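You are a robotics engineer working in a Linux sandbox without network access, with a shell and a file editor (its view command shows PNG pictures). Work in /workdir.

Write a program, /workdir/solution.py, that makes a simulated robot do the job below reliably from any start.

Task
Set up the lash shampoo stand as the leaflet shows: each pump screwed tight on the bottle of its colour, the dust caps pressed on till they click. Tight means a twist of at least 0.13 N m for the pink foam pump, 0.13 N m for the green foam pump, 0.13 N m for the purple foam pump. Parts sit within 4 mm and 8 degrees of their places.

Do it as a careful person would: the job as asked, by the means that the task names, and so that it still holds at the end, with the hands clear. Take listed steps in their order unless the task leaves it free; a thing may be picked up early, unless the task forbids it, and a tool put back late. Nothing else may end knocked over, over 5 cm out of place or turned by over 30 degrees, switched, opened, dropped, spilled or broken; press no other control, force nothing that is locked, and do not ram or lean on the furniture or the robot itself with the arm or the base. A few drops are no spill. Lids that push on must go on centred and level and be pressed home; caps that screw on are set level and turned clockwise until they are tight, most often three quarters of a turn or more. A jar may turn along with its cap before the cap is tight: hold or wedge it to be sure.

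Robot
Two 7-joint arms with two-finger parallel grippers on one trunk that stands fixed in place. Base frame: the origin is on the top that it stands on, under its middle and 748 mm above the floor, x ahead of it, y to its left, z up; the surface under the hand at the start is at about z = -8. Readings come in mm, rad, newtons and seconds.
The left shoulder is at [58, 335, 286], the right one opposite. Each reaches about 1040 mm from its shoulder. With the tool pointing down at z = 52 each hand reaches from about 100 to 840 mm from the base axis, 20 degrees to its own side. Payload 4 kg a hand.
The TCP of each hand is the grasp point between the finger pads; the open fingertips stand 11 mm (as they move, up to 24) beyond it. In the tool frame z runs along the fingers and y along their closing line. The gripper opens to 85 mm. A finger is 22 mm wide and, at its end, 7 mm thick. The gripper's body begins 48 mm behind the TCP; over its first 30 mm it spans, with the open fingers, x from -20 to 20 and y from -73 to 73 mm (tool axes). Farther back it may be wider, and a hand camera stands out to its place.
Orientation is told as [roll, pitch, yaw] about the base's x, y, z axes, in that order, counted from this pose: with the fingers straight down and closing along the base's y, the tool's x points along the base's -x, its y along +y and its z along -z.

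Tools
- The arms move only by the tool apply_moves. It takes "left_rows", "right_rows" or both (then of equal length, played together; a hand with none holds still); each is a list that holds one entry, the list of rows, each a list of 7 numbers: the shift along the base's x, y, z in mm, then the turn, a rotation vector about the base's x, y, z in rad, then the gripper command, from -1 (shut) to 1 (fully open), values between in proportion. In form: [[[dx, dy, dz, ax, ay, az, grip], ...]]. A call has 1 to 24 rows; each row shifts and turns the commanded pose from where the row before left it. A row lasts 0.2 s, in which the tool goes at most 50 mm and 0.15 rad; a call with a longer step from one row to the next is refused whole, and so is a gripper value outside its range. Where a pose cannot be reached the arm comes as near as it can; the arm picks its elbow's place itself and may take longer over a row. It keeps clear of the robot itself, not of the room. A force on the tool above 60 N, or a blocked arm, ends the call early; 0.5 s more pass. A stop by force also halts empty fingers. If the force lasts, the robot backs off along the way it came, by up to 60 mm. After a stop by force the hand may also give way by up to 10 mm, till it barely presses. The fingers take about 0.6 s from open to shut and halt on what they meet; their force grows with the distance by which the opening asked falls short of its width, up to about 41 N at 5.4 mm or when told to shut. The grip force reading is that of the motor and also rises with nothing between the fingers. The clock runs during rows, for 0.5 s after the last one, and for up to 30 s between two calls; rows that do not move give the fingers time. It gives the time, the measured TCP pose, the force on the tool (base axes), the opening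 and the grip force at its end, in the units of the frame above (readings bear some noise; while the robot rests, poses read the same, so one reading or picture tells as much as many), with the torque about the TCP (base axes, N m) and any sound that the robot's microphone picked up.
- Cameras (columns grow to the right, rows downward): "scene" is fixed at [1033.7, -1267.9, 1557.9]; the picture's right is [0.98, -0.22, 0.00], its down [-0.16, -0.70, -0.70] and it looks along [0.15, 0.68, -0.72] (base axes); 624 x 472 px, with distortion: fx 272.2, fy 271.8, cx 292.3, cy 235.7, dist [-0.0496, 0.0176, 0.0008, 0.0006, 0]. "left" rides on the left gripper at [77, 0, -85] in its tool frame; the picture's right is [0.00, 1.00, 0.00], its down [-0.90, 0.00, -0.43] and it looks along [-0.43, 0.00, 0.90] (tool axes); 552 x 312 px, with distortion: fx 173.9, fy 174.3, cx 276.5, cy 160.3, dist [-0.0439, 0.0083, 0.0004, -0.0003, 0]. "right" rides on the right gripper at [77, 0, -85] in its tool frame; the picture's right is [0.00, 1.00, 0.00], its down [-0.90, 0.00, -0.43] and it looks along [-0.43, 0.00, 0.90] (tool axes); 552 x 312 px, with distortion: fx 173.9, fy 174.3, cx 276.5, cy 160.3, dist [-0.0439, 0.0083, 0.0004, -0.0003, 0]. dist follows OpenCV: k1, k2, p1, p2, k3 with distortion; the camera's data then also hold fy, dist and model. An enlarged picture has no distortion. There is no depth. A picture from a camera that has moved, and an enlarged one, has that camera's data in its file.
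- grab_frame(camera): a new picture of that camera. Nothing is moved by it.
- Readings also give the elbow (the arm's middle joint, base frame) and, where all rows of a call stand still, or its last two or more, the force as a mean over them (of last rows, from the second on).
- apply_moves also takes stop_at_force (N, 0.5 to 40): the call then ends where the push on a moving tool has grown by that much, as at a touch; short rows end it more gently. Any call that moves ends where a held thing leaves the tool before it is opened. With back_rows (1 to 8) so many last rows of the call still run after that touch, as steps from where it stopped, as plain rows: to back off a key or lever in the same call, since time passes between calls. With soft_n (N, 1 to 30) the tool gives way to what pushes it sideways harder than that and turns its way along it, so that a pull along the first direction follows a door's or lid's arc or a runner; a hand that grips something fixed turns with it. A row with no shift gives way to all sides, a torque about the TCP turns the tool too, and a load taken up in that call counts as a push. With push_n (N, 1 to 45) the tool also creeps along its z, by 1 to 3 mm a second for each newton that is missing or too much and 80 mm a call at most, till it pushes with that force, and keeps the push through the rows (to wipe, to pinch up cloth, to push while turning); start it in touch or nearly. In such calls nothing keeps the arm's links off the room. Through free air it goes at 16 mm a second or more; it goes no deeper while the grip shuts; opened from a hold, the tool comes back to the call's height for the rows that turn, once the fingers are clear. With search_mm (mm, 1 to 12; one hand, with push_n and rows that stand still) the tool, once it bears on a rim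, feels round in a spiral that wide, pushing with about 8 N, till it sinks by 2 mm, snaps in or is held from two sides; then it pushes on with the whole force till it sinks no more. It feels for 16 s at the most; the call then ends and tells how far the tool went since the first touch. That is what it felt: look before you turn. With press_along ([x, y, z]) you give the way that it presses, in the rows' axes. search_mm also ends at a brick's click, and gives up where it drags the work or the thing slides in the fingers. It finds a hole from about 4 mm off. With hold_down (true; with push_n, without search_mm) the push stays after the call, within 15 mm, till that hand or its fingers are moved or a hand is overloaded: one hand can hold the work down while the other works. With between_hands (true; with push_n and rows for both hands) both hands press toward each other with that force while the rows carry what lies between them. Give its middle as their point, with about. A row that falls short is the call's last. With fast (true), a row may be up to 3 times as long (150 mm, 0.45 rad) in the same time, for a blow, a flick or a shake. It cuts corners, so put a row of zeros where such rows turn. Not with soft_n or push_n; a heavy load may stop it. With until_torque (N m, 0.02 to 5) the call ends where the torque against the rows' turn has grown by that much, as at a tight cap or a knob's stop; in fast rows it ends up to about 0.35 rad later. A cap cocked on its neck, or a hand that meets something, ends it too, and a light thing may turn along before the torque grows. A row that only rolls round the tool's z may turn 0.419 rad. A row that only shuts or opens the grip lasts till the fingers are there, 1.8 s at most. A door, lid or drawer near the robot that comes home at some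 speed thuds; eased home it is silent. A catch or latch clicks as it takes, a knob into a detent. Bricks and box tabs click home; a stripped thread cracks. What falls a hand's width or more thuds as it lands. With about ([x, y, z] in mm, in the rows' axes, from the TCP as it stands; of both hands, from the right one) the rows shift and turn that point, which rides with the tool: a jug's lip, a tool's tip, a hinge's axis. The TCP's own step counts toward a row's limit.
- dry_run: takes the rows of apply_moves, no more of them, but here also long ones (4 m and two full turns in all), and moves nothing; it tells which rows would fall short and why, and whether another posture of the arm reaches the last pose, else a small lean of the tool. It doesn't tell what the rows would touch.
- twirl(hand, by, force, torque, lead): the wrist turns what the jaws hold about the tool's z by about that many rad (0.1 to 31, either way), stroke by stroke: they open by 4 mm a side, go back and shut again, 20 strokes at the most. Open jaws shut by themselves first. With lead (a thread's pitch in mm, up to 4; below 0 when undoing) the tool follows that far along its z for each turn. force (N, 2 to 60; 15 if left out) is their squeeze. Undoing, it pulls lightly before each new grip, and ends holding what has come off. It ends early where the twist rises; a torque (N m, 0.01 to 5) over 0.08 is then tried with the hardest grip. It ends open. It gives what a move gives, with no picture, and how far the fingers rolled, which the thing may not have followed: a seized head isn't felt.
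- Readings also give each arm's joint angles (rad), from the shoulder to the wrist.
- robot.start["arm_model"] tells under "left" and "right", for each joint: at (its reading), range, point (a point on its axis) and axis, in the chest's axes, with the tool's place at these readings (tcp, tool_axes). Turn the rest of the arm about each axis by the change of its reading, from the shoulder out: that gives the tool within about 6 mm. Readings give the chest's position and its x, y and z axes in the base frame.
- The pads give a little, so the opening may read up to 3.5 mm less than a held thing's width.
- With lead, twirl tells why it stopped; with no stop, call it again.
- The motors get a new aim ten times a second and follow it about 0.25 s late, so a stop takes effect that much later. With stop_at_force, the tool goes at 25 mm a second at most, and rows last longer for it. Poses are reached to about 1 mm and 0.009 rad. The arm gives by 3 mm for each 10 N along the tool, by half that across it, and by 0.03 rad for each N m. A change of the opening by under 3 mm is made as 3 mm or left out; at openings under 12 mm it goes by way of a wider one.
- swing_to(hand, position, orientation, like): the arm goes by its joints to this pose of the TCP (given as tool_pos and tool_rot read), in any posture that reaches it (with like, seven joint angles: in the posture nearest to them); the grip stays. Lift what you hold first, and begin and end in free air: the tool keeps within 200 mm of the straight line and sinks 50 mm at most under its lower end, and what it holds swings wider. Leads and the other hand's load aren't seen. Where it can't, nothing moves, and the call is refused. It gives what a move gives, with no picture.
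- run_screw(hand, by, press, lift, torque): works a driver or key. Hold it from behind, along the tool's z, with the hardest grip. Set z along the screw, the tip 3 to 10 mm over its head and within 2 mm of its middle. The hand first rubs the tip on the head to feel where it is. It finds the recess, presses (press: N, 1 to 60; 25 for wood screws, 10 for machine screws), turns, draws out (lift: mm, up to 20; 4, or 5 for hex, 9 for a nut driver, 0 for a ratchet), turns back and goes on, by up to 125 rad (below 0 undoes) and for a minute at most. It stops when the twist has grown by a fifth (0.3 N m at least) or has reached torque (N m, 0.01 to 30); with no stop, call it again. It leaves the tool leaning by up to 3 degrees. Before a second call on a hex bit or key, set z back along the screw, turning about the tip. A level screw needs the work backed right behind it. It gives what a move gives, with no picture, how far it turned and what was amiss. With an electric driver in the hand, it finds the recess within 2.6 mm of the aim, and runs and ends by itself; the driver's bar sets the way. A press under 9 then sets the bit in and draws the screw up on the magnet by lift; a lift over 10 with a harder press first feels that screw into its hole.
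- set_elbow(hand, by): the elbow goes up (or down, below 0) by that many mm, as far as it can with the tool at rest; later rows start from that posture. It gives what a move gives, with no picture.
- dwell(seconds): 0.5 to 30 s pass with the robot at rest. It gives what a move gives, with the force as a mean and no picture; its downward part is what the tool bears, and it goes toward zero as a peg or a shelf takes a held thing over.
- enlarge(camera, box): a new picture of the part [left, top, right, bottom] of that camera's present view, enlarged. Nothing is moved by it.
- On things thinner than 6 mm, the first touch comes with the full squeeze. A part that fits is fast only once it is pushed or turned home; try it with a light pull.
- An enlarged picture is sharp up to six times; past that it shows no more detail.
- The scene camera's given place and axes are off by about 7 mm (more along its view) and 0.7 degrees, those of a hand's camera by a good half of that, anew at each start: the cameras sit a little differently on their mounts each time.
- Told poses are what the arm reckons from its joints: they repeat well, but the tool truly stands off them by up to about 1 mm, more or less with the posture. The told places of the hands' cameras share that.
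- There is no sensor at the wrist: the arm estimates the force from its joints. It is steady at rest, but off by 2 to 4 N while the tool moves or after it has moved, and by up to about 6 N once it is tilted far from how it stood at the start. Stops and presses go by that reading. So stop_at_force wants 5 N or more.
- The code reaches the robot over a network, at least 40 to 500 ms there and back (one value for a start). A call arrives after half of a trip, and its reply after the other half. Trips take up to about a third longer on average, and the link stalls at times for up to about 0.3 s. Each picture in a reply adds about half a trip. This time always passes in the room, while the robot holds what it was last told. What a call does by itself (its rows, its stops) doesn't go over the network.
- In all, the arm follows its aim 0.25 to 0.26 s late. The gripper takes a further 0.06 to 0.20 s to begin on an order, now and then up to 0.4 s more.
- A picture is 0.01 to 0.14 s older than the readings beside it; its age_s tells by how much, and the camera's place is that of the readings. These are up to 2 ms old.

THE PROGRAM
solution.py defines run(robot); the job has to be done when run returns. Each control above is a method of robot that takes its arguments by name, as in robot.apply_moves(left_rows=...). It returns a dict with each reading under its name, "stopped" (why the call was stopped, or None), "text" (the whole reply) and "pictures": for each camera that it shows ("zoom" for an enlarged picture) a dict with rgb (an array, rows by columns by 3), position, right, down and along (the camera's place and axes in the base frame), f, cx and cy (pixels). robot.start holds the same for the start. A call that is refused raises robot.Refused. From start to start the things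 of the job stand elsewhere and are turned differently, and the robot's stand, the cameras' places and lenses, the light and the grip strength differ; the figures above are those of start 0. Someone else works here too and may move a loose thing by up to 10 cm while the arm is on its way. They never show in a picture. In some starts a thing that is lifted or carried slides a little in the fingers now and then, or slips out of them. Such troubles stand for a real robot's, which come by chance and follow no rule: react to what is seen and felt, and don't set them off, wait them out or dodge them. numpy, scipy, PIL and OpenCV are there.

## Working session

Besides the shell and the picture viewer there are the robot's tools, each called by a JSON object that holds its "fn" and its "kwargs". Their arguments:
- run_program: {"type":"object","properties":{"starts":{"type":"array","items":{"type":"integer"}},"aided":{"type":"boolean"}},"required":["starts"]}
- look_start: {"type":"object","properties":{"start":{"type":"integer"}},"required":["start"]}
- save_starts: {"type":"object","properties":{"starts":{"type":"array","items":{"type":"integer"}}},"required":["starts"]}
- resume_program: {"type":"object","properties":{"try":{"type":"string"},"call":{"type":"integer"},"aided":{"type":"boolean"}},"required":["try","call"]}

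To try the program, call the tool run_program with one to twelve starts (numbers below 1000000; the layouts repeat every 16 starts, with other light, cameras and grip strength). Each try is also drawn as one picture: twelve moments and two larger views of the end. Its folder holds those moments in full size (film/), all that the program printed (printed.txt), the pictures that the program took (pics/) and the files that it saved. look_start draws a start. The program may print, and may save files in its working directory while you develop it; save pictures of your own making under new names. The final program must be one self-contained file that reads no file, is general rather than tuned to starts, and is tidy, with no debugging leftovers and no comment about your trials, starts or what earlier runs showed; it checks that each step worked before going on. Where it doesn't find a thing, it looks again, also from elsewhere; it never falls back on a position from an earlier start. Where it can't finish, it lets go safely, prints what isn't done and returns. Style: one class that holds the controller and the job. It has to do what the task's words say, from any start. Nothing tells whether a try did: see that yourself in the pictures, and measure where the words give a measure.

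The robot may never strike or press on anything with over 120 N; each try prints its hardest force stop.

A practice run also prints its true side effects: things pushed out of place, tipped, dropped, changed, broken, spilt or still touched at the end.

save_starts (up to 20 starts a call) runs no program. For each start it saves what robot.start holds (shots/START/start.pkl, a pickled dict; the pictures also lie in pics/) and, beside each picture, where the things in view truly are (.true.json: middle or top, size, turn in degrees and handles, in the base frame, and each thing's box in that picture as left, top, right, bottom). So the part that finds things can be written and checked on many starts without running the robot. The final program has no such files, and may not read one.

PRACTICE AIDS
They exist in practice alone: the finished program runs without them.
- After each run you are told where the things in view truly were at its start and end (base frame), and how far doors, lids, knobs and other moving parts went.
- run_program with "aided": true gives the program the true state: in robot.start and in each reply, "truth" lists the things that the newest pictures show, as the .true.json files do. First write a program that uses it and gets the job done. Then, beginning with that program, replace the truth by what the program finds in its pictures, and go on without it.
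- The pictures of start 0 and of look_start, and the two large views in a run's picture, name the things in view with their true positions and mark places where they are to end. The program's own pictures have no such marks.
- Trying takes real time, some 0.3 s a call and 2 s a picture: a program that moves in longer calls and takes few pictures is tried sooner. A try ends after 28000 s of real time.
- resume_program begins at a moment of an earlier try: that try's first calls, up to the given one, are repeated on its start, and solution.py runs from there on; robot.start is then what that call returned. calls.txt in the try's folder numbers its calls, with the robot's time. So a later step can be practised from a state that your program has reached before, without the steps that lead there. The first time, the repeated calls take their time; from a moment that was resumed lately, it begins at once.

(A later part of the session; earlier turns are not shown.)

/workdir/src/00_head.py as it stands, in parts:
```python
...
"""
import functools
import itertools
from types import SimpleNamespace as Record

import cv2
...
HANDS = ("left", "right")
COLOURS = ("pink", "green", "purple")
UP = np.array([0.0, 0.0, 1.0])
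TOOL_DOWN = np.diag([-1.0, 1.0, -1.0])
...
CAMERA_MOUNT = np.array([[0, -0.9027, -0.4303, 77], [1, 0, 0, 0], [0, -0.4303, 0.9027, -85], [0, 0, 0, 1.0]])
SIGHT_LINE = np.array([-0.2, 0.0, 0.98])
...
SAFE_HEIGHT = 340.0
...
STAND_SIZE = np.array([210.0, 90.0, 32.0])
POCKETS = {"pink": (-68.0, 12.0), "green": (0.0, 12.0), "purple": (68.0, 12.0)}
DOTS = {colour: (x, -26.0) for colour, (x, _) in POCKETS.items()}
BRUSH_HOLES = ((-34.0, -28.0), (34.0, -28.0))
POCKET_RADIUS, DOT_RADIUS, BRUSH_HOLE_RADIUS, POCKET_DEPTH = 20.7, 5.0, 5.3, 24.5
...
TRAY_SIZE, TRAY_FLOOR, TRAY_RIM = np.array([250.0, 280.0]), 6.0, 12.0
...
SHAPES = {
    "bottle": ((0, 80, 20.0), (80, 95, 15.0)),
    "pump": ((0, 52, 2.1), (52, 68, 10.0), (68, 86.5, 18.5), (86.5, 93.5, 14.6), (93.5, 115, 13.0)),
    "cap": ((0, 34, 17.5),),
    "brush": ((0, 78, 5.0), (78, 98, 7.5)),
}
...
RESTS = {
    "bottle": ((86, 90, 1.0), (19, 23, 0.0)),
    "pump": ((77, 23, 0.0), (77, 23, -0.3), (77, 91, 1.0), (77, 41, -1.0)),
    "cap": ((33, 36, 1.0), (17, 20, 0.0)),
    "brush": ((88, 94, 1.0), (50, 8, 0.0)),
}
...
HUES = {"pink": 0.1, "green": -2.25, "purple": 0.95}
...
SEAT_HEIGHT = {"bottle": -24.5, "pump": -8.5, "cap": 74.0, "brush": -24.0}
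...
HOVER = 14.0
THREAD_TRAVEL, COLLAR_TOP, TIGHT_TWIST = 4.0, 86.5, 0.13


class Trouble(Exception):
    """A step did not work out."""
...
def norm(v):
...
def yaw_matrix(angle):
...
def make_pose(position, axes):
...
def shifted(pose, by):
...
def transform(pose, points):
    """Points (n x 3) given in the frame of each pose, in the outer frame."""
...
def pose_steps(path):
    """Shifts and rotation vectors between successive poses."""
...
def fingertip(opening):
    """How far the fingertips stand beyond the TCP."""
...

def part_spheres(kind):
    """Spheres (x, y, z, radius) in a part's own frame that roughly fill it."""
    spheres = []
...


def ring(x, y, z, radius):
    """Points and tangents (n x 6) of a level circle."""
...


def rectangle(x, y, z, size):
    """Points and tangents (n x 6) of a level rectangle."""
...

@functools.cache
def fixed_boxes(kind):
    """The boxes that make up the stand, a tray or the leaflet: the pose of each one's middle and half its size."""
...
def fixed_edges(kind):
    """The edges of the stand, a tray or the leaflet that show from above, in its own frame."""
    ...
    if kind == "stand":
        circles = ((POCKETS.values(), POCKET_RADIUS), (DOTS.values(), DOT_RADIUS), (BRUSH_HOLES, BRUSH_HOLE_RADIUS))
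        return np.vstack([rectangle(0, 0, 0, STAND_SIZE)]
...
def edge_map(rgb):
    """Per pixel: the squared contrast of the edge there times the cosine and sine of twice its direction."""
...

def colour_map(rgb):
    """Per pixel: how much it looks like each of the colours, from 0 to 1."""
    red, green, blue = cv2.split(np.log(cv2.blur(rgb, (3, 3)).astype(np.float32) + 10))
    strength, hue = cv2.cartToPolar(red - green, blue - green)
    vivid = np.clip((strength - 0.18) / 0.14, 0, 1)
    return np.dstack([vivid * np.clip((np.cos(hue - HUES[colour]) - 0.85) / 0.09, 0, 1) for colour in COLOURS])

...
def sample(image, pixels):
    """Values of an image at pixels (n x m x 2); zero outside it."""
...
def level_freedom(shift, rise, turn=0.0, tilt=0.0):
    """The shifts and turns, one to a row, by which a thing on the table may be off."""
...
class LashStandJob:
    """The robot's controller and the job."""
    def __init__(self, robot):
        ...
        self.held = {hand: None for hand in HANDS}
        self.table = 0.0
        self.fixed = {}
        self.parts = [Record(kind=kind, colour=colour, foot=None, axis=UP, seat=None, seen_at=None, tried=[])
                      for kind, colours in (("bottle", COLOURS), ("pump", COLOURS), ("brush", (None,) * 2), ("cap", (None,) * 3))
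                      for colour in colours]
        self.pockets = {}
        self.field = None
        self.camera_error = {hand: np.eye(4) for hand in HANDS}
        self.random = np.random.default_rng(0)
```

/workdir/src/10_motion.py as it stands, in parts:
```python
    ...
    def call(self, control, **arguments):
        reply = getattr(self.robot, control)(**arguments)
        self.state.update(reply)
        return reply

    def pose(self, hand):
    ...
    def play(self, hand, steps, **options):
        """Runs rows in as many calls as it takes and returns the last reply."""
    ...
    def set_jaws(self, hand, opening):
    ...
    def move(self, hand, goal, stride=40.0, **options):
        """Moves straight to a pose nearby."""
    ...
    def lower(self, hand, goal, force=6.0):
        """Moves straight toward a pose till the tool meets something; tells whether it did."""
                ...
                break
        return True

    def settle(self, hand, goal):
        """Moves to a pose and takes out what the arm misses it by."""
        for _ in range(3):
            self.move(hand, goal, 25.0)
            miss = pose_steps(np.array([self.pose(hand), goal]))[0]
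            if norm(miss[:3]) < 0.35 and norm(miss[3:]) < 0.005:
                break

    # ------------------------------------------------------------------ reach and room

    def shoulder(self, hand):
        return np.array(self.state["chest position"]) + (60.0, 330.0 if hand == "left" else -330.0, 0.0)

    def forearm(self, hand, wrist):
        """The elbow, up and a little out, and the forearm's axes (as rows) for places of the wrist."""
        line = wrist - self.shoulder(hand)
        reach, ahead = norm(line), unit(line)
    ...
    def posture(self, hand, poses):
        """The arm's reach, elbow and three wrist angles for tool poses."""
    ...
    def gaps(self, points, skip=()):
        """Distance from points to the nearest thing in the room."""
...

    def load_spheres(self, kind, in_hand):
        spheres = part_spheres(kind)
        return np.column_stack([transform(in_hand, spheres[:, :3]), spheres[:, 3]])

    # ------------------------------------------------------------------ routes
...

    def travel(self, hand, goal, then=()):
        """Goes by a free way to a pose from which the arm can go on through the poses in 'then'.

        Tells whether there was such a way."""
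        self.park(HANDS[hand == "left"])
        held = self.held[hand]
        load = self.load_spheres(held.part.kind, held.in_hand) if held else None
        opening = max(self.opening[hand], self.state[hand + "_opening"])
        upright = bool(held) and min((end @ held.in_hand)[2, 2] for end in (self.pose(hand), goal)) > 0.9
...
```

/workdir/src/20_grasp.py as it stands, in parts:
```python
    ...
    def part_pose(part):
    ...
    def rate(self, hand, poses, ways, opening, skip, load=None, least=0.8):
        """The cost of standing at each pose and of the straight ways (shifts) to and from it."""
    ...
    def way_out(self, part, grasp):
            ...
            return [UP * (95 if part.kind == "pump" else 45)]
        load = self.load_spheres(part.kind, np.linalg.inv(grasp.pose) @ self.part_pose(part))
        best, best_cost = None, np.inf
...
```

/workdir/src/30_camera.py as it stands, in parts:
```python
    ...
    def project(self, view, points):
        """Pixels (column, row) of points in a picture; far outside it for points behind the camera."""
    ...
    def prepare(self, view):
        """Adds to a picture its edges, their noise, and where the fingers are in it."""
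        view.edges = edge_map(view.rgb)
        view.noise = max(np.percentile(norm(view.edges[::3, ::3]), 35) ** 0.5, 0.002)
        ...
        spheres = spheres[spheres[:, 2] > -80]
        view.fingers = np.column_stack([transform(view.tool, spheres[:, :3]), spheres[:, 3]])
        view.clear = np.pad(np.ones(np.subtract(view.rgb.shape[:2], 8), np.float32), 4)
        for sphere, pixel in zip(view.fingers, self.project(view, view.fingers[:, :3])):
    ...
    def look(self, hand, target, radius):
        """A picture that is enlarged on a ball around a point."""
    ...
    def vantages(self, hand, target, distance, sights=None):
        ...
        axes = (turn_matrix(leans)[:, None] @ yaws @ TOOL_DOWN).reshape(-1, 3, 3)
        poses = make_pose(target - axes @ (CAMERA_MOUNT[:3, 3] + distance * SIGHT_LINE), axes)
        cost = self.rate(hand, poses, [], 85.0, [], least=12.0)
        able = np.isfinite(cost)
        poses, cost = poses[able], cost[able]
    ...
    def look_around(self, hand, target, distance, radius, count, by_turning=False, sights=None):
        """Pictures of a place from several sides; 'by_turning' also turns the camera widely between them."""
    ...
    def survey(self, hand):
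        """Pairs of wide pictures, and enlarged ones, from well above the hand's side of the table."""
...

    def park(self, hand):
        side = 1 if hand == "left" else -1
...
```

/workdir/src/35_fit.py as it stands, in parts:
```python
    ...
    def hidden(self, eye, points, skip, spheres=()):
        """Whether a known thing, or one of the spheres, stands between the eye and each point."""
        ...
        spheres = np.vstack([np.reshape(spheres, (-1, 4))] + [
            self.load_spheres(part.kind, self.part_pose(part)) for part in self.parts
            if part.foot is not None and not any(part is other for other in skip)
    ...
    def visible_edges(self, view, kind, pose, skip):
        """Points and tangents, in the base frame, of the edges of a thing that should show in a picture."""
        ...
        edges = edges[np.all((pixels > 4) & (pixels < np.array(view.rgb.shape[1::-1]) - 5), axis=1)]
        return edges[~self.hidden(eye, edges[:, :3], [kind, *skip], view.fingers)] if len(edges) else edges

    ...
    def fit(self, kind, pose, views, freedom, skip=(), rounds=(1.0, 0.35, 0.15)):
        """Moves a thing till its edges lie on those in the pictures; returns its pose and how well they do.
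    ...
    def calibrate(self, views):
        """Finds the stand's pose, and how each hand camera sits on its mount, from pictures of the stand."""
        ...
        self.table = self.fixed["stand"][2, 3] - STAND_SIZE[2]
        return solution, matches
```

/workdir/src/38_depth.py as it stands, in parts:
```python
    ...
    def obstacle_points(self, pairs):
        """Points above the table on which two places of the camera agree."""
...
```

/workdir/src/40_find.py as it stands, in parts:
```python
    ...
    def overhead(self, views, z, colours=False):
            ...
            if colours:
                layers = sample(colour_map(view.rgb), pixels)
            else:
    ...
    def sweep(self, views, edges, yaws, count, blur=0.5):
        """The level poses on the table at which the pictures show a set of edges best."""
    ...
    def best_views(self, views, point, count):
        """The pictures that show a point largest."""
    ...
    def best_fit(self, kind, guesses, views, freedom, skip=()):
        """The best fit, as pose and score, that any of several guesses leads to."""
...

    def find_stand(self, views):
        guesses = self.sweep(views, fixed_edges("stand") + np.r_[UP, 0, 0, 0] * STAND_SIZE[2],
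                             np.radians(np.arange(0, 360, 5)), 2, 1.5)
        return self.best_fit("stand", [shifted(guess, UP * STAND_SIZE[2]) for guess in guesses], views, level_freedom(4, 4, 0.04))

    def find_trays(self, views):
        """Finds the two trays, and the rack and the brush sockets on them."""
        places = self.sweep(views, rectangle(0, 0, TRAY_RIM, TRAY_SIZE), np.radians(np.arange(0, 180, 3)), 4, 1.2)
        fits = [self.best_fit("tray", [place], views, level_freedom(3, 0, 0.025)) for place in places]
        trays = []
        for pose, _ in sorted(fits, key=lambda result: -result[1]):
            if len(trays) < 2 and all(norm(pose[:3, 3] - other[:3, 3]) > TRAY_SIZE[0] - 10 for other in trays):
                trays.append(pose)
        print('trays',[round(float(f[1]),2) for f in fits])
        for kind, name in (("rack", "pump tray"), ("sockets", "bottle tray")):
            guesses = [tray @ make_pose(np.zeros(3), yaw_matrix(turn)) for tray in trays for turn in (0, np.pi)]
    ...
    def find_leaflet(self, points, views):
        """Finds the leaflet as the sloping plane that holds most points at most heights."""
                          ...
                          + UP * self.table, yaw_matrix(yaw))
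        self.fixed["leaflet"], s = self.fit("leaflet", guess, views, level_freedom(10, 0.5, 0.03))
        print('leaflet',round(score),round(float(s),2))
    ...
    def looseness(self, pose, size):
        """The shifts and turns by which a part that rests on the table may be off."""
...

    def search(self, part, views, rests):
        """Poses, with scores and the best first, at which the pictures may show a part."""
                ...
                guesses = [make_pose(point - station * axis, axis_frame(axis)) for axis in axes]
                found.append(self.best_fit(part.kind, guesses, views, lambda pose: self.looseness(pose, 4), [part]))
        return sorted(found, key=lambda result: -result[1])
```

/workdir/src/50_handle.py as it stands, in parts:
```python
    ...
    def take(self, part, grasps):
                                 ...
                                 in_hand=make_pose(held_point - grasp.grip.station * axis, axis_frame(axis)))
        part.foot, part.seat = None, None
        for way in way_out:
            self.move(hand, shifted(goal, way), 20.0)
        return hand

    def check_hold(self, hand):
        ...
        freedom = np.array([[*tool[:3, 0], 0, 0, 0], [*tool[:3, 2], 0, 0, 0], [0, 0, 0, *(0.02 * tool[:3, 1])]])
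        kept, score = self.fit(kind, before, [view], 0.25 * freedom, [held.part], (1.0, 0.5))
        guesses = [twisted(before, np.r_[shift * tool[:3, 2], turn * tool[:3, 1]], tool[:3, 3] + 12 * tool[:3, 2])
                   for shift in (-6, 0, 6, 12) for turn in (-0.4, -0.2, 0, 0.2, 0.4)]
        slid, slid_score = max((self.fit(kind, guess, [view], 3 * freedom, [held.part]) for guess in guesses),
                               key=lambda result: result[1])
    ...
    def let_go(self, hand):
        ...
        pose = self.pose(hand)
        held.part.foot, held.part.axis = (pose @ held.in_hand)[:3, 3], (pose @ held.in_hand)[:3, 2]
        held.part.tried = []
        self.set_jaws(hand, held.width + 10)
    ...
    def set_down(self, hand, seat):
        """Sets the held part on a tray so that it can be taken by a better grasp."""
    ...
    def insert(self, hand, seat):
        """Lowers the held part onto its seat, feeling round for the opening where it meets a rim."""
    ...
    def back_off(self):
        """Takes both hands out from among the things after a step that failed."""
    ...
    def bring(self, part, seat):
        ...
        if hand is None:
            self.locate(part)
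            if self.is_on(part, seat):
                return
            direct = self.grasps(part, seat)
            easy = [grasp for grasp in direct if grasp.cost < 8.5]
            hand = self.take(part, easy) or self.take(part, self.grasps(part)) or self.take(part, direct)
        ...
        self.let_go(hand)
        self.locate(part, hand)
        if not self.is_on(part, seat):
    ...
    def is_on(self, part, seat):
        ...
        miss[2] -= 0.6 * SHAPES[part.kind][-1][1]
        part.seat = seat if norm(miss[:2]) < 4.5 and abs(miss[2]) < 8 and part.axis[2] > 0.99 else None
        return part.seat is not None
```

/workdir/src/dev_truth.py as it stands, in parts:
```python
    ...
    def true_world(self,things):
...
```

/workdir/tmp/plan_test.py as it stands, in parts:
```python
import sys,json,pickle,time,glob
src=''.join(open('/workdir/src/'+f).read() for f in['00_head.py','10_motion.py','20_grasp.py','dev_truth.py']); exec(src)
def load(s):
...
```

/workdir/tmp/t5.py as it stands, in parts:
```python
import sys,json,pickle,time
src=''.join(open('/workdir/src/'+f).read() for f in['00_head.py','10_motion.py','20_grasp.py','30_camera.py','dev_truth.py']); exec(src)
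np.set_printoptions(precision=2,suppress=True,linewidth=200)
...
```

```bash
cd /workdir; cp -r src tmp/src_bak1; python3 - <<'E'
import re
def sub(f,a,b,n=1):
    s=open('src/'+f).read(); assert s.count(a)>=1,(f,a); open('src/'+f,'w').write(s.replace(a,b) if n==0 else s.replace(a,b,n))
sub('00_head.py','''POCKETS = {"pink": (-68.0, 12.0), "green": (0.0, 12.0), "purple": (68.0, 12.0)}
DOTS = {colour: (x, -26.0) for colour, (x, _) in POCKETS.items()}''','''POCKETS = ((-68.0, 12.0), (0.0, 12.0), (68.0, 12.0))
DOTS = ((-68.0, -26.0), (0.0, -26.0), (68.0, -26.0))''')
sub('00_head.py','(POCKETS.values(), POCKET_RADIUS), (DOTS.values(), DOT_RADIUS)','(POCKETS, POCKET_RADIUS), (DOTS, DOT_RADIUS)')
sub('00_head.py','''def colour_map(rgb):
    """Per pixel: how much it looks like each of the colours, from 0 to 1."""
    red, green, blue = cv2.split(np.log(cv2.blur(rgb, (3, 3)).astype(np.float32) + 10))
    strength, hue = cv2.cartToPolar(red - green, blue - green)
    vivid = np.clip((strength - 0.18) / 0.14, 0, 1)
    return np.dstack([vivid * np.clip((np.cos(hue - HUES[colour]) - 0.85) / 0.09, 0, 1) for colour in COLOURS])''','''def hue_map(rgb):
    """Per pixel: the cosine between its hue and that of each colour, and how strong its hue is."""
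    red, green, blue = cv2.split(np.log(cv2.blur(rgb, (3, 3)).astype(np.float32) + 10))
    strength, hue = cv2.cartToPolar(red - green, blue - green)
    return np.dstack([np.cos(hue - HUES[colour]) for colour in COLOURS]), strength[..., None]


def colour_map(rgb):
    """Per pixel: how much it looks like each of the colours, from 0 to 1."""
    likeness, strength = hue_map(rgb)
    return np.clip((strength - 0.18) / 0.14, 0, 1) * np.clip((likeness - 0.85) / 0.09, 0, 1)''')
sub('00_head.py','seen_at=None, tried=[])','seen_at=None, tried=[],\n                             fast=False, failures=0)')
sub('00_head.py','''        self.pockets = {}
''','''        self.pockets = {}
        self.clicks = 0
''')
sub('00_head.py','''THREAD_TRAVEL, COLLAR_TOP, TIGHT_TWIST = 4.0, 86.5, 0.13
''','''# A pump is turned by its shoulder while the fingertips bear on its collar, which jams the bottle in its pocket.
THREAD_TRAVEL, THREAD_TURNS, COLLAR_TOP, SHOULDER_WIDTH = 4.0, 1.5, 86.5, 29.2
TIGHT_TWIST, SCREW_PUSH, CAP_PUSH = 0.13, 45.0, 42.0
# Scores of a fit from which a thing may be there, and from which it is taken to be there.
HINT, SEEN = 0.1, 0.2
ATTEMPTS = 9
''')
sub('10_motion.py','''        self.state.update(reply)
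''','''        self.state.update(reply)
        self.clicks += bool(re.search(r"heard:.*(snap|click)", reply["text"]))
''')
sub('00_head.py','import itertools\n','import itertools\nimport re\n')
sub('10_motion.py','''    def travel(self, hand, goal, then=()):
        """Goes by a free way to a pose from which the arm can go on through the poses in 'then'.

        Tells whether there was such a way."""
        self.park(HANDS[hand == "left"])
        held = self.held[hand]
        load = self.load_spheres(held.part.kind, held.in_hand) if held else None
        opening''','''    def go(self, hand, goal, then=()):
        """Goes by a free way to a pose from which the arm can go on through the poses in 'then'.

        Tells whether there was such a way."""
        held, load = self.held[hand], self.load(hand)
        opening''')
sub('10_motion.py','''                return True
        return False

''','''                return True
        return False

    def park(self, hand):
        """Takes a hand out to its side, clear of the other one."""
        side = 1 if hand == "left" else -1
        if hand not in self.parked:
            if not self.go(hand, make_pose([330, side * 520, SAFE_HEIGHT + 20], yaw_matrix(side * 1.6) @ TOOL_DOWN)):
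                raise Trouble(f"the {hand} arm found no way out to its side")
            self.parked.add(hand)

    def travel(self, hand, goal, then=()):
        """Like go, with the other hand out of the way."""
        self.park(HANDS[hand == "left"])
        self.parked.discard(hand)
        return self.go(hand, goal, then)

''')
sub('00_head.py','''        self.table = 0.0
''','''        self.parked = set()
        self.table = SAFE_HEIGHT - 60
''')
sub('10_motion.py','''    def load_spheres(self, kind, in_hand):
        spheres = part_spheres(kind)
        return np.column_stack([transform(in_hand, spheres[:, :3]), spheres[:, 3]])
''','''    def load(self, hand):
        held = self.held[hand]
        return placed(held.in_hand, part_spheres(held.part.kind)) if held else np.zeros((0, 4))
''')
sub('00_head.py','''def ring(x, y, z, radius):''','''def placed(pose, spheres):
    return np.column_stack([transform(pose, spheres[:, :3]), spheres[:, 3]])


def ring(x, y, z, radius):''')
sub('00_head.py','def part_spheres','@functools.cache\ndef part_spheres')
sub('20_grasp.py','self.load_spheres(part.kind, np.linalg.inv(grasp.pose) @ self.part_pose(part))','placed(np.linalg.inv(grasp.pose) @ self.part_pose(part), part_spheres(part.kind))')
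sub('35_fit.py','self.load_spheres(part.kind, self.part_pose(part))','placed(self.part_pose(part), part_spheres(part.kind))')
sub('50_handle.py','''            load = self.load_spheres(held.part.kind, held.in_hand) if held else None
''','''            load = self.load(hand)
''')
# camera
s=open('src/30_camera.py').read(); s=s[:s.index('    def park(self, hand):')]; open('src/30_camera.py','w').write(s)
sub('30_camera.py','''        view.fingers = np.column_stack([transform(view.tool, spheres[:, :3]), spheres[:, 3]])
''','''        view.fingers, view.load = placed(view.tool, spheres), placed(view.tool, self.load(view.hand))
''')
sub('35_fit.py','''        return edges[~self.hidden(eye, edges[:, :3], [kind, *skip], view.fingers)] if len(edges) else edges''','''        in_front = view.fingers if "load" in skip else np.vstack([view.fingers, view.load])
        return edges[~self.hidden(eye, edges[:, :3], [kind, *skip], in_front)] if len(edges) else edges''')
sub('50_handle.py','[held.part], (1.0, 0.5))','["load"], (1.0, 0.5))')
sub('50_handle.py','3 * freedom, [held.part])','3 * freedom, ["load"])')
sub('30_camera.py','''        poses = make_pose(target - axes @ (CAMERA_MOUNT[:3, 3] + distance * SIGHT_LINE), axes)
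        cost = self.rate(hand, poses, [], 85.0, [], least=12.0)
''','''        poses = np.concatenate([make_pose(target - axes @ (CAMERA_MOUNT[:3, 3] + far * SIGHT_LINE), axes)
                                for far in (distance, distance + 70)])
        cost = self.rate(hand, poses, [], 85.0, [], self.load(hand), 18.0) + np.repeat([0.0, 1.5], len(axes))
''')
sub('35_fit.py','''        return solution, matches
''','')
s=open('src/40_find.py').read()
a=s.index('        places = self.sweep(views, rectangle'); b=s.index('        for kind, name in (("rack"')
s=s[:a]+'''        trays = []
        for place in self.sweep(views, rectangle(0, 0, TRAY_RIM, TRAY_SIZE), np.radians(np.arange(0, 180, 3)), 12, 1.2):
            if len(trays) < 2 and all(norm(place[:3, 3] - other[:3, 3]) > TRAY_SIZE[0] - 10 for other in trays):
                trays.append(self.best_fit("tray", [place], views, level_freedom(3, 0, 0.025))[0])
'''+s[b:]
s=re.sub(r"\n +print\(.*","",s).replace('self.fixed["leaflet"], s = self.fit("leaflet", guess, views, level_freedom(10, 0.5, 0.03))','self.fixed["leaflet"] = self.fit("leaflet", guess, views, level_freedom(10, 0.5, 0.03))[0]')
open('src/40_find.py','w').write(s)
E
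cat >> src/38_depth.py <<'E'
    def map_obstacles(self, points):
        """Makes a field of distances to what stands high on the table and has no shape of its own here."""
        self.field = None
        points = points[(points[:, 2] > self.table + 55) & (self.gaps(points) > 28)]
        for name, size in (("stand", STAND_SIZE[:2] + 40), ("pump tray", TRAY_SIZE), ("bottle tray", TRAY_SIZE)):
            if name in self.fixed:
                points = points[(np.abs(transform(np.linalg.inv(self.fixed[name]), points)[:, :2]) > size / 2).any(1)]
        origin, cell, shape = np.array([-100.0, -800.0, self.table]), 8.0, (170, 230)
        cells = np.rint((points - origin) / cell).astype(int)
        cells = cells[((cells[:, :2] >= 0) & (cells[:, :2] < shape)).all(1)]
        heights, counts = np.zeros(shape), np.zeros(shape)
        np.maximum.at(heights, tuple(cells[:, :2].T), cells[:, 2] + 1)
        np.add.at(counts, tuple(cells[:, :2].T), 1)
        heights = ndimage.grey_closing(heights * (ndimage.uniform_filter(counts, 3) > 0.7), 9)
        distance = ndimage.distance_transform_edt(np.arange(52) >= heights[..., None], cell) - cell / 2
        if heights.any():
            self.field = Record(origin=origin, cell=cell, distance=distance.astype(np.float32))

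E
cat > src/45_locate.py <<'E'
    # ------------------------------------------------------------------ keeping track of things

    def survey_table(self):
        surveys = [self.survey(hand) for hand in sorted(HANDS, key=lambda hand: hand in self.parked)]
        return [first + second for first, second in zip(*surveys)]

    def close_views(self, target, distance, radius, count, sights=None):
        """Pictures of a place from several sides, by the hand that is better placed for it."""
        views = []
        for hand in sorted(HANDS, key=lambda hand: norm(target - self.shoulder(hand)) + 170 * (hand in self.parked)):
            if len(views) < count:
                views += self.look_around(hand, target, distance, radius, count - len(views), sights=sights)
        return views

    def get_bearings(self):
        """Surveys the table, calibrates the cameras on the stand, and finds all that stands there."""
        for hand in HANDS:
            self.move(hand, shifted(self.pose(hand), UP * max(SAFE_HEIGHT - self.pose(hand)[2, 3], 0)))
        pairs, close = self.survey_table()
        wide = [view for pair in pairs for view in pair]
        self.fixed, self.field = {}, None
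        pose, score = max((self.find_stand(wide, table) for table in (-12.0, -4.0, 4.0)), key=lambda result: result[1])
        if score < HINT:
            raise Trouble("the stand is nowhere to be seen")
        self.fixed["stand"] = pose
        above = self.best_views(close, pose[:3, 3], 16)
        self.calibrate(above)
        points = self.obstacle_points(pairs)
        self.find_leaflet(points, wide)
        self.map_obstacles(points)
        around = [view for hand in HANDS[::-1] for view in self.look_around(hand, self.fixed["stand"][:3, 3], 245, 95, 5, True)]
        self.calibrate(around + above)
        self.read_dots(around + above)
        points = self.obstacle_points(pairs)
        self.field = None
        self.find_leaflet(points, wide)
        self.find_trays(close)
        doubtful = self.find_parts(close)
        self.map_obstacles(points)
        for part in doubtful:
            with contextlib.suppress(Trouble):
                self.locate(part, everywhere=False)

    def read_dots(self, views):
        """Gives each colour the pocket behind the dot of that colour."""
        dots = transform(self.fixed["stand"], [(x, y, 0) for x, y in DOTS])[None]
        likeness = sum(sample(hue_map(view.rgb)[0] * view.clear[..., None], self.project(view, dots))[0] for view in views)
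        order = max(itertools.permutations(range(3)), key=lambda order: likeness[order, range(3)].sum())
        self.pockets = {colour: POCKETS[k] for colour, k in zip(COLOURS, order)}

    def find_parts(self, views):
        """Finds the loose parts in the survey's pictures; returns those that need a closer look."""
        doubtful = []
        for _, alike in itertools.groupby(self.parts, self.name):
            found = None
            for part in alike:
                tray = self.fixed.get("pump tray" if part.kind in ("pump", "cap") else "bottle tray", self.fixed["stand"])
                part.foot, part.seen_at = None, tray[:3, 3]
                found = found or self.search(part, views, RESTS[part.kind][:3 if part.kind == "pump" else 1])
                free = (result for result in found if self.gaps(self.middle(part.kind, result[0]), list(self.fixed)) > 0)
                pose, score = next(free, (None, 0.0))
                if score > HINT:
                    self.note(part, pose)
                if score < SEEN + 0.03:
                    doubtful.append(part)
        return doubtful

    def note(self, part, pose):
        part.foot, part.axis, part.seen_at = pose[:3, 3], pose[:3, 2], self.middle(part.kind, pose)

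    def recognise(self, part, pose, views, size=4.0):
        """Whether the pictures show a part at about a pose; if so, notes just where."""
        pose, score = self.fit(part.kind, pose, views, self.looseness(pose, size), [part])
        seen = score * self.colour_share(part, pose, views) > SEEN
        if seen:
            self.note(part, pose)
        return seen

    def inspect(self, part, pose):
        """Looks closely whether a part is at about a pose, and whether the loose ones round it still are at theirs."""
        middle = self.middle(part.kind, pose)
        views = self.close_views(middle, 215, 85, 2, sights=transform(pose, part_spheres(part.kind)[:, :3]) + 12 * UP)
        if not self.recognise(part, pose, views):
            return False
        for other in self.parts:
            if other is not part and other.foot is not None and other.seat is None:
                other_pose = self.part_pose(other)
                in_view = [len(self.visible_edges(view, other.kind, other_pose, [other])) > 55 for view in views]
                if all(in_view) and not self.recognise(other, other_pose, views, 2.0):
                    other.in_doubt = True
        return True

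    def locate(self, part, everywhere=True):
        """Finds a part: where it was last seen, else round there, else anywhere on the table."""
        part.in_doubt = False
        if part.foot is not None and self.inspect(part, self.part_pose(part)):
            return
        part.foot, part.seat = None, None
        scans = [lambda: self.close_views(np.r_[part.seen_at[:2], self.table + 20], 310, 170, 4)]
        for scan in scans + [lambda: self.survey_table()[1]] * everywhere:
            for pose, score in self.search(part, scan(), RESTS[part.kind])[:3]:
                if score > HINT:
                    part.foot, part.axis = pose[:3, 3], pose[:3, 2]
                    if self.inspect(part, pose):
                        return
                    part.foot = None
        raise Trouble(f"the {self.name(part)} is nowhere to be seen")

    def confirm(self, part, hand):
        """A last look at a part from just before the grasp."""
        pose = self.part_pose(part)
        view = self.look(hand, self.middle(part.kind, pose), 0.55 * SHAPES[part.kind][-1][1] + 15)
        in_view = len(self.visible_edges(view, part.kind, pose, [part])) > 40
        if in_view and not self.recognise(part, pose, [view], 1.5):
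            unchanged = part.missed_at is not None and norm(part.missed_at - part.foot) < 4
            part.missed_at = part.foot
            if not unchanged:
                raise Trouble(f"the {self.name(part)} is no longer where it was")

    def check_stand(self, hand):
        """Looks where the stand is now and takes the seated parts along; returns by how far it has moved."""
        before = self.fixed["stand"]
        pose, score = self.fit("stand", before, [self.look(hand, before[:3, 3], 115)], level_freedom(1.5, 0, 0.012))
        if score < SEEN:
            views = self.look_around(hand, before[:3, 3], 300, 170, 3)
            pose, score = self.fit("stand", before, views, level_freedom(4, 0, 0.03))
            if score < SEEN:
                pose, score = self.find_stand(views, self.table)
            if score < HINT:
                raise Trouble("the stand is no longer to be seen")
        self.fixed["stand"] = shifted(pose, UP * (before[2, 3] - pose[2, 3]))
        for part in self.parts:
            if part.seat is not None:
                self.note_seated(part, part.seat)
        corners = [(-POCKETS[0][0], 0, 0), (POCKETS[0][0], 0, 0)]
        return norm(transform(self.fixed["stand"], corners) - transform(before, corners)).max()

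    def note_seated(self, part, seat):
        part.seat = seat
        self.note(part, make_pose(transform(self.fixed["stand"], [seat])[0], np.eye(3)))

E
cat > src/60_job.py <<'E'
    # ------------------------------------------------------------------ making parts fast

    def over_seat(self, part, station, opening, least_turn):
        """Brings a hand upright over a seated part, where it can turn clockwise the farthest.

        Returns the hand and that angle."""
        poses = make_pose(part.foot + UP * (station + fingertip(opening)), yaw_matrix(np.radians(np.arange(0, 360, 10))) @ TOOL_DOWN)
        options = []
        for hand in HANDS:
            rolls = self.posture(hand, poses).roll
            order = [k for k in np.argsort(rolls) if abs(rolls[k]) < 2.5]
            costs = self.rate(hand, poses[order], [UP * 50], opening + 11, [part])
            for count in (28, 24, 19, 13, 7) if least_turn else (1,):
                for first in range(len(order) - count + 1):
                    cost = costs[first:first + count].mean() + 30 / (count + 3) + 0.5 * (hand in self.parked)
                    options += [(cost, hand, poses[order[first:first + count]])] if np.isfinite(cost) else []
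        for _, hand, arc in sorted(options, key=lambda option: option[0])[:40:2]:
            self.opening[hand] = 85.0
            if self.travel(hand, shifted(arc[0], UP * 50), [*arc[::6], arc[-1]]):
                if self.check_stand(hand) > 8:
                    raise Trouble("the stand has moved")
                return hand, np.radians(10) * (len(arc) - 1)
        raise Trouble(f"no hand gets over the {self.name(part)}")

    def stroke(self, hand, angle, readings):
        """Turns the gripped pump clockwise while bearing down on it; returns the twists that were felt."""
        self.play(hand, np.zeros((4, 6)), push_n=SCREW_PUSH)
        rows = int(np.ceil(angle / readings / 0.33))
        twists = [self.play(hand, [(0, 0, 0, 0, 0, -angle / readings / rows)] * rows, push_n=SCREW_PUSH)[hand + "_moment"][2]
                  for _ in range(readings)]
        self.play(hand, np.zeros((4, 6)), push_n=2)
        return twists

    def grip_shoulder(self, hand, pose):
        """Shuts the fingers on a pump's shoulder, just over its collar."""
        for _ in range(4):
            self.settle(hand, pose)
            width = self.set_jaws(hand, 0)
            if abs(width - SHOULDER_WIDTH) < 2:
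                return
            self.set_jaws(hand, SHOULDER_WIDTH + 14)
            pose = shifted(pose, UP * (1.5 if width > SHOULDER_WIDTH else -2.5))
        raise Trouble("the fingers did not find the pump's shoulder")

    def screw(self, pump):
        """Screws a pump down till it sinks no farther and resists with the twist that is asked for."""
        hand, angle = self.over_seat(pump, COLLAR_TOP, SHOULDER_WIDTH, True)
        start = make_pose(pump.foot + UP * (COLLAR_TOP + fingertip(SHOULDER_WIDTH)), self.pose(hand)[:3, :3])
        home = start[2, 3] - (pump.seat[2] - SEAT_HEIGHT["pump"] + THREAD_TRAVEL)
        self.opening[hand] = SHOULDER_WIDTH + 14
        self.move(hand, shifted(start, UP * 32))
        self.lower(hand, shifted(start, UP * 2), 8.0)
        turned, ends = 0.0, 0
        while ends < 3 and not pump.fast:
            at_end = turned > 2 * np.pi * (THREAD_TURNS + 0.4)
            self.grip_shoulder(hand, shifted(start, UP * 1.5))
            twist = np.mean(self.stroke(hand, min(angle, 2.0) if at_end else angle, 8 if at_end else 1))
            turned, ends = turned + angle, ends + at_end
            sunk, start[2, 3] = start[2, 3] - self.pose(hand)[2, 3], self.pose(hand)[2, 3]
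            self.note_seated(pump, np.subtract(pump.seat, UP * sunk))
            pump.fast = at_end and sunk < 0.6 and start[2, 3] < home + 2 and twist > TIGHT_TWIST + 0.05
            self.set_jaws(hand, SHOULDER_WIDTH + 14)
            if not pump.fast:
                back = pose_steps(np.array([self.pose(hand), start]))[0, 5] % (2 * np.pi)
                rows = int(np.ceil(back / 0.4))
                self.play(hand, [(0, 0, 2, 0, 0, 0)] + [(0, 0, 0, 0, 0, back / rows)] * rows * int(back < angle + 0.3))
        self.move(hand, shifted(self.pose(hand), UP * 55))
        if not pump.fast:
            raise Trouble(f"the {self.name(pump)} did not come tight")

    def press_home(self, cap):
        """Presses on a cap with the fingertips till it clicks or sits at the height of one that has."""
        length = SHAPES["cap"][-1][1]
        hand, _ = self.over_seat(cap, length + 4, 14.0, False)
        home = make_pose(cap.foot + UP * (length + fingertip(14.0)), self.pose(hand)[:3, :3])
        clicks, self.opening[hand] = self.clicks, 14.0
        self.settle(hand, shifted(home, UP * 14))
        if self.lower(hand, shifted(home, -UP * 4)) and self.pose(hand)[2, 3] < home[2, 3] + 9:
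            self.play(hand, np.zeros((8, 6)), push_n=CAP_PUSH)
            cap.fast = self.clicks > clicks or abs(self.pose(hand)[2, 3] - home[2, 3]) < 1.5
            self.play(hand, np.zeros((4, 6)), push_n=2)
        self.move(hand, shifted(home, UP * 50))
        if not cap.fast:
            raise Trouble("the cap did not click")

    # ------------------------------------------------------------------ the job

    def seat_for(self, part):
        """Where on the stand a part belongs: caps and brushes take the first seat that is free."""
        if part.seat is not None:
            return part.seat
        taken = [tuple(other.seat[:2]) for other in self.parts if other.kind == part.kind and other.seat is not None]
        places = [self.pockets[part.colour]] if part.colour else BRUSH_HOLES if part.kind == "brush" else POCKETS
        return np.array([*next(place for place in places if place not in taken), SEAT_HEIGHT[part.kind]])

    def install(self, part):
        clicks = self.clicks
        self.bring(part, self.seat_for(part))
        if part.kind == "pump":
            self.screw(part)
        elif part.kind == "cap" and self.clicks == clicks:
            self.press_home(part)
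        part.fast = True

    def difficulty(self, part):
        if any(held and held.part is part for held in self.held.values()):
            return -1.0
        grasps = self.grasps(part, self.seat_for(part)) if part.foot is not None else []
        return (grasps[0].cost if grasps else 12.0) + 5 * max(part.failures - 2, 0) - 20 * (part.foot is None)

    def attempt(self, step, *arguments):
        """Runs a step and tells whether it worked; if not, the hands are drawn clear."""
        try:
            step(*arguments)
            return True
        except (Trouble, self.robot.Refused) as trouble:
            print(f"Setback: {trouble}.")
            with contextlib.suppress(Trouble, self.robot.Refused):
                self.back_off()
            return False

    def install_all(self, kind):
        """Installs the parts of one kind, the easiest first; tells whether all are done."""
        while pending := [part for part in self.parts if part.kind == kind and not part.fast]:
            part = min(pending, key=self.difficulty) if len(pending) > 1 else pending[0]
            part.failures += not self.attempt(self.install, part)
            if part.failures >= ATTEMPTS:
                return False
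        return True

    def clear_hand(self, hand):
        if self.held[hand]:
            self.set_down(hand, self.seat_for(self.held[hand].part))
        self.park(hand)

    def run(self):
        if any(self.attempt(self.get_bearings) for _ in range(3)):
            all(self.install_all(kind) for kind in ("bottle", "pump", "cap", "brush"))
        for hand in sorted(HANDS, key=lambda hand: self.held[hand] is None):
            any(self.attempt(self.clear_hand, hand) for _ in range(2))
        undone = [self.name(part) for part in self.parts if not part.fast]
        print(f"Not done: {', '.join(undone)}." if undone else "The stand is set up.")


def run(robot):
    LashStandJob(robot).run()
E
python3 - <<'E'
def sub(f,a,b,n=1):
    s=open('/workdir/src/'+f).read(); assert s.count(a)>=1,(f,a); open('/workdir/src/'+f,'w').write(s.replace(a,b) if n==0 else s.replace(a,b,n))
sub('00_head.py','import functools\n','import contextlib\nimport functools\n')
sub('00_head.py','fast=False, failures=0)','missed_at=None, in_doubt=False, fast=False, failures=0)')
sub('40_find.py','''    def find_stand(self, views):
        guesses = self.sweep(views, fixed_edges("stand") + np.r_[UP, 0, 0, 0] * STAND_SIZE[2],
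                             np.radians(np.arange(0, 360, 5)), 2, 1.5)
        return self.best_fit("stand", [shifted(guess, UP * STAND_SIZE[2]) for guess in guesses], views, level_freedom(4, 4, 0.04))''','''    def find_stand(self, views, table):
        """The stand's pose and its score, if the table's top is at about this height."""
        rise = UP * (table + STAND_SIZE[2] - self.table)
        guesses = self.sweep(views, fixed_edges("stand") + np.r_[rise, 0, 0, 0], np.radians(np.arange(0, 360, 5)), 2, 1.5)
        return self.best_fit("stand", [shifted(guess, rise) for guess in guesses], views, level_freedom(4, 4, 0.04))''')
sub('40_find.py','''                found.append(self.best_fit(part.kind, guesses, views, lambda pose: self.looseness(pose, 4), [part]))
''','''                pose, score = self.best_fit(part.kind, guesses, views, lambda pose: self.looseness(pose, 4), [part])
                found.append((pose, score * self.colour_share(part, pose, self.best_views(views, point, 6))))
                if part.colour and found[-1][1] > 2 * SEEN:
                    return found[-1:]
''')
sub('40_find.py','''    def search(self, part, views, rests):''','''    def colour_share(self, part, pose, views):
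        """One where the pictures show a part's colour at a pose, else less."""
        if part.colour is None:
            return 1.0
        points = transform(pose, np.vstack([ring(0, 0, station, 12)[:, :3] for station in (73, 82)]))
        shares = [sample(view.colours, self.project(view, points[None]))[0, :, COLOURS.index(part.colour)].mean() for view in views]
        return min(0.3 + 4 * max(shares, default=0.0), 1.0)

    def search(self, part, views, rests):''')
sub('40_find.py','sample(colour_map(view.rgb), pixels)','sample(view.colours, pixels)')
sub('30_camera.py','''        """Adds to a picture its edges, their noise, and where the fingers are in it."""
        view.edges = edge_map(view.rgb)''','''        """Adds to a picture its colours, its edges and their noise, and where the fingers are in it."""
        view.colours, view.edges = colour_map(view.rgb), edge_map(view.rgb)''')
sub('50_handle.py','''            self.locate(part)
            if self.is_on''','''            self.locate(part)
            for other in [other for other in self.parts if other.in_doubt]:
                with contextlib.suppress(Trouble):
                    self.locate(other, everywhere=False)
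            if self.is_on''')
sub('50_handle.py','self.locate(part, hand)','self.locate(part)')
sub('50_handle.py','''        part.seat = seat if norm(miss[:2]) < 4.5 and abs(miss[2]) < 8 and part.axis[2] > 0.99 else None
''','''        part.seat = None
        if norm(miss[:2]) < 4.5 and abs(miss[2]) < 8 and part.axis[2] > 0.99:
            self.note_seated(part, seat)
''')
sub('50_handle.py','''        held.part.foot, held.part.axis = (pose @ held.in_hand)[:3, 3], (pose @ held.in_hand)[:3, 2]
''','''        self.note(held.part, pose @ held.in_hand)
''')
E
cat > tmp/ed.py <<'E'
def sub(f,a,b,n=1):
    s=open('/workdir/src/'+f).read(); assert s.count(a)>=1,(f,a); assert n==0 or s.count(a)==1,('many',f,a); open('/workdir/src/'+f,'w').write(s.replace(a,b))
def func(f,name,new):
    """replace a method or function by name"""
    import re
    s=open('/workdir/src/'+f).read()
    m=re.search(r'^( *)(@[\w.]+\n *)?def '+name+r'\(',s,re.M); assert m,name
    ind=m.group(1); body=s.index('\n',m.end())
    e=re.search(r'\n\n+(?= {0,%d}[^ \n])|\n*\Z'%len(ind),s[body:])
    open('/workdir/src/'+f,'w').write(s[:m.start()]+new.strip('\n')+s[body+e.start():] if new else s[:m.start()]+s[body+e.end():])
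E
cat > tmp/data.py <<'E'
import sys,json,pickle,time,glob,os
sys.path.insert(0,'/workdir')
FILES=[f for f in sorted(os.listdir('/workdir/src')) if f[0].isdigit()]
open('/workdir/tmp/built.py','w').write(''.join(open('/workdir/src/'+f).read() for f in FILES))
exec(compile(open('/workdir/tmp/built.py').read(),'/workdir/tmp/built.py','exec'))
exec('class LashStandJob(LashStandJob):\n'+open('/workdir/src/dev_truth.py').read())
from mont import mont
np.set_printoptions(precision=2,suppress=True,linewidth=200)
def load(path):
    D=pickle.load(open(path if path.endswith('.pkl') else f'/workdir/runs/{path}/data.pkl','rb'))
    for v in D['wide']+D['close']+D['stand']+[v for p in D['parts'] for v in p[3]]: v.rgb=cv2.imdecode(v.rgb,1); job(D).prepare(v)
    return D
bgr=lambda v:np.ascontiguousarray(v.rgb[...,::-1])

RUNS=['026_start0']+[f'027_start{i}' for i in range(17,29)]
def job(D):
    return LashStandJob(Record(start=dict(D['start'])))
def draw(j,v,kind,pose,skip=(),im=None,z=1):
    im=cv2.resize(bgr(v),None,fx=z,fy=z,interpolation=cv2.INTER_CUBIC) if im is None else im
    e=j.visible_edges(v,kind,pose,skip)
    for p in j.project(v,e[:,:3]): cv2.circle(im,tuple(np.rint(((p+.5)*z-.5)*16).astype(int)),10,(0,255,255),-1,cv2.LINE_AA,4)
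    return im
RUNS2=[f'028_start{i}' for i in (45,62,47,32,33,36,37,40,42)]
E
cat > tmp/t_bear.py <<'E'
exec(open('/workdir/tmp/data.py').read())
import cProfile,pstats
def err(j,F): return {k:(pose_steps(np.array([F[k],p]))[0][[0,1,2,5]]*(1,1,1,57.3)).round(1).tolist() for k,p in j.fixed.items()}
ims=[]
for r in RUNS2[int(sys.argv[1]):int(sys.argv[2])]:
    D=load(r); j=job(D); tb,F,P=j.true_world(D['truth']); W=D['wide']; t=time.process_time(); print(r)
    j.move=lambda *a,**k:None; j.survey_table=lambda:(list(zip(W[::2],W[1::2])),D['close'])
    j.look_around=lambda h,*a,**k:[v for v in D['stand'] if v.hand==h]
    j.locate=lambda p,**k:print('  doubtful',j.name(p))
    if len(sys.argv)>3:
        cProfile.run('j.get_bearings()','/tmp/prof'); pstats.Stats('/tmp/prof').sort_stats('cumtime').print_stats(28)
    else: j.get_bearings()
    print('  ',err(j,F),[j.pockets[c][0] for c in COLOURS],'%.0fs'%(time.process_time()-t))
    print('  ',[None if p.foot is None else round(float(min(norm(q.centre-p.foot-p.axis*SHAPES[p.kind][-1][1]/2) for q in P if q.kind==p.kind and q.colour==p.colour)),1) for p in j.parts])
    for k in('move','survey_table','look_around','locate'): delattr(j,k)
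    pickle.dump({k:v for k,v in vars(j).items()},open(f'/workdir/tmp/st_{r}.pkl','wb'))
E
OMP_NUM_THREADS=1 python3 tmp/t_bear.py 0 1 p | cut -c1-260
```

```text
028_start45
Mon Jan  4 07:13:18 2027    /tmp/prof

         7147204 function calls (7104603 primitive calls) in 28.010 seconds

   Ordered by: cumulative time
   List reduced from 531 to 28 due to restriction <28>

   ncalls  tottime  percall  cumtime  percall filename:lineno(function)
        1    0.000    0.000   28.010   28.010 {built-in method builtins.exec}
        1    0.000    0.000   28.010   28.010 <string>:1(<module>)
        1    0.001    0.001   28.010   28.010 /workdir/tmp/built.py:1140(get_bearings)
1573/1222    0.002    0.000   15.157    0.012 {built-in method builtins.max}
        6    0.275    0.046   13.030    2.172 /workdir/tmp/built.py:1013(sweep)
        4    0.000    0.000   11.725    2.931 /workdir/tmp/built.py:1147(<genexpr>)
        3    0.002    0.001   11.725    3.908 /workdir/tmp/built.py:1044(find_stand)
        1    0.000    0.000    9.584    9.584 /workdir/tmp/built.py:1176(find_parts)
        8    0.002    0.000    9.579    1.197 /workdir/tmp/built.py:1110(search)
      307    0.445    0.001    9.497    0.031 /workdir/tmp/built.py:865(fit)
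       54    0.000    0.000    8.488    0.157 /workdir/tmp/built.py:1035(best_fit)
      249    0.009    0.000    8.486    0.034 /workdir/tmp/built.py:1037(fitted)
      556    8.000    0.014    8.000    0.014 {filter2D}
       14    1.190    0.085    6.106    0.436 /workdir/tmp/built.py:992(overhead)
95248/53102    0.031    0.000    4.765    0.000 {built-in method builtins.sorted}
      227    0.000    0.000    4.742    0.021 /workdir/tmp/built.py:1041(<genexpr>)
     2328    0.068    0.000    4.729    0.002 /workdir/tmp/built.py:843(visible_edges)
      130    0.000    0.000    3.745    0.029 /workdir/tmp/built.py:1042(<genexpr>)
   234402    2.920    0.000    2.920    0.000 {method 'reduce' of 'numpy.ufunc' objects}
     1527    0.549    0.000    2.767    0.002 /workdir/tmp/built.py:286(part_edges)
       10    0.002    0.000    2.274    0.227 /workdir/tmp/built.py:1081(spots)
        2    0.061    0.030    2.186    1.093 /workdir/tmp/built.py:951(obstacle_points)
    18952    2.089    0.000    2.119    0.000 /workdir/tmp/built.py:726(project)
    15966    0.015    0.000    2.040    0.000 /workdir/tmp/built.py:341(sample)
       32    0.063    0.002    2.032    0.064 /workdir/tmp/built.py:931(depth_view)
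        1    0.000    0.000    1.921    1.921 /workdir/tmp/built.py:1050(find_trays)
    15966    1.799    0.000    1.799    0.000 {remap}


   {'stand': [-0.4, 0.1, 0.4, 0.1], 'leaflet': [-2.1, 0.8, -0.1, -0.3], 'rack': [-0.7, 0.9, 0.4, -0.3], 'pump tray': [-1.4, 0.7, 0.4, -0.2], 'sockets': [-0.6, 0.6, 0.4, -0.4], 'bottle tray': [-0.1, 1.3, 0.4, -0.4]} [-68.0, 0.0, 68.0] 29s
   [1.4, 0.7, 1.8, 1.5, 1.4, 1.3, 0.8, 0.8, 0.5, 0.6, 0.6]
```

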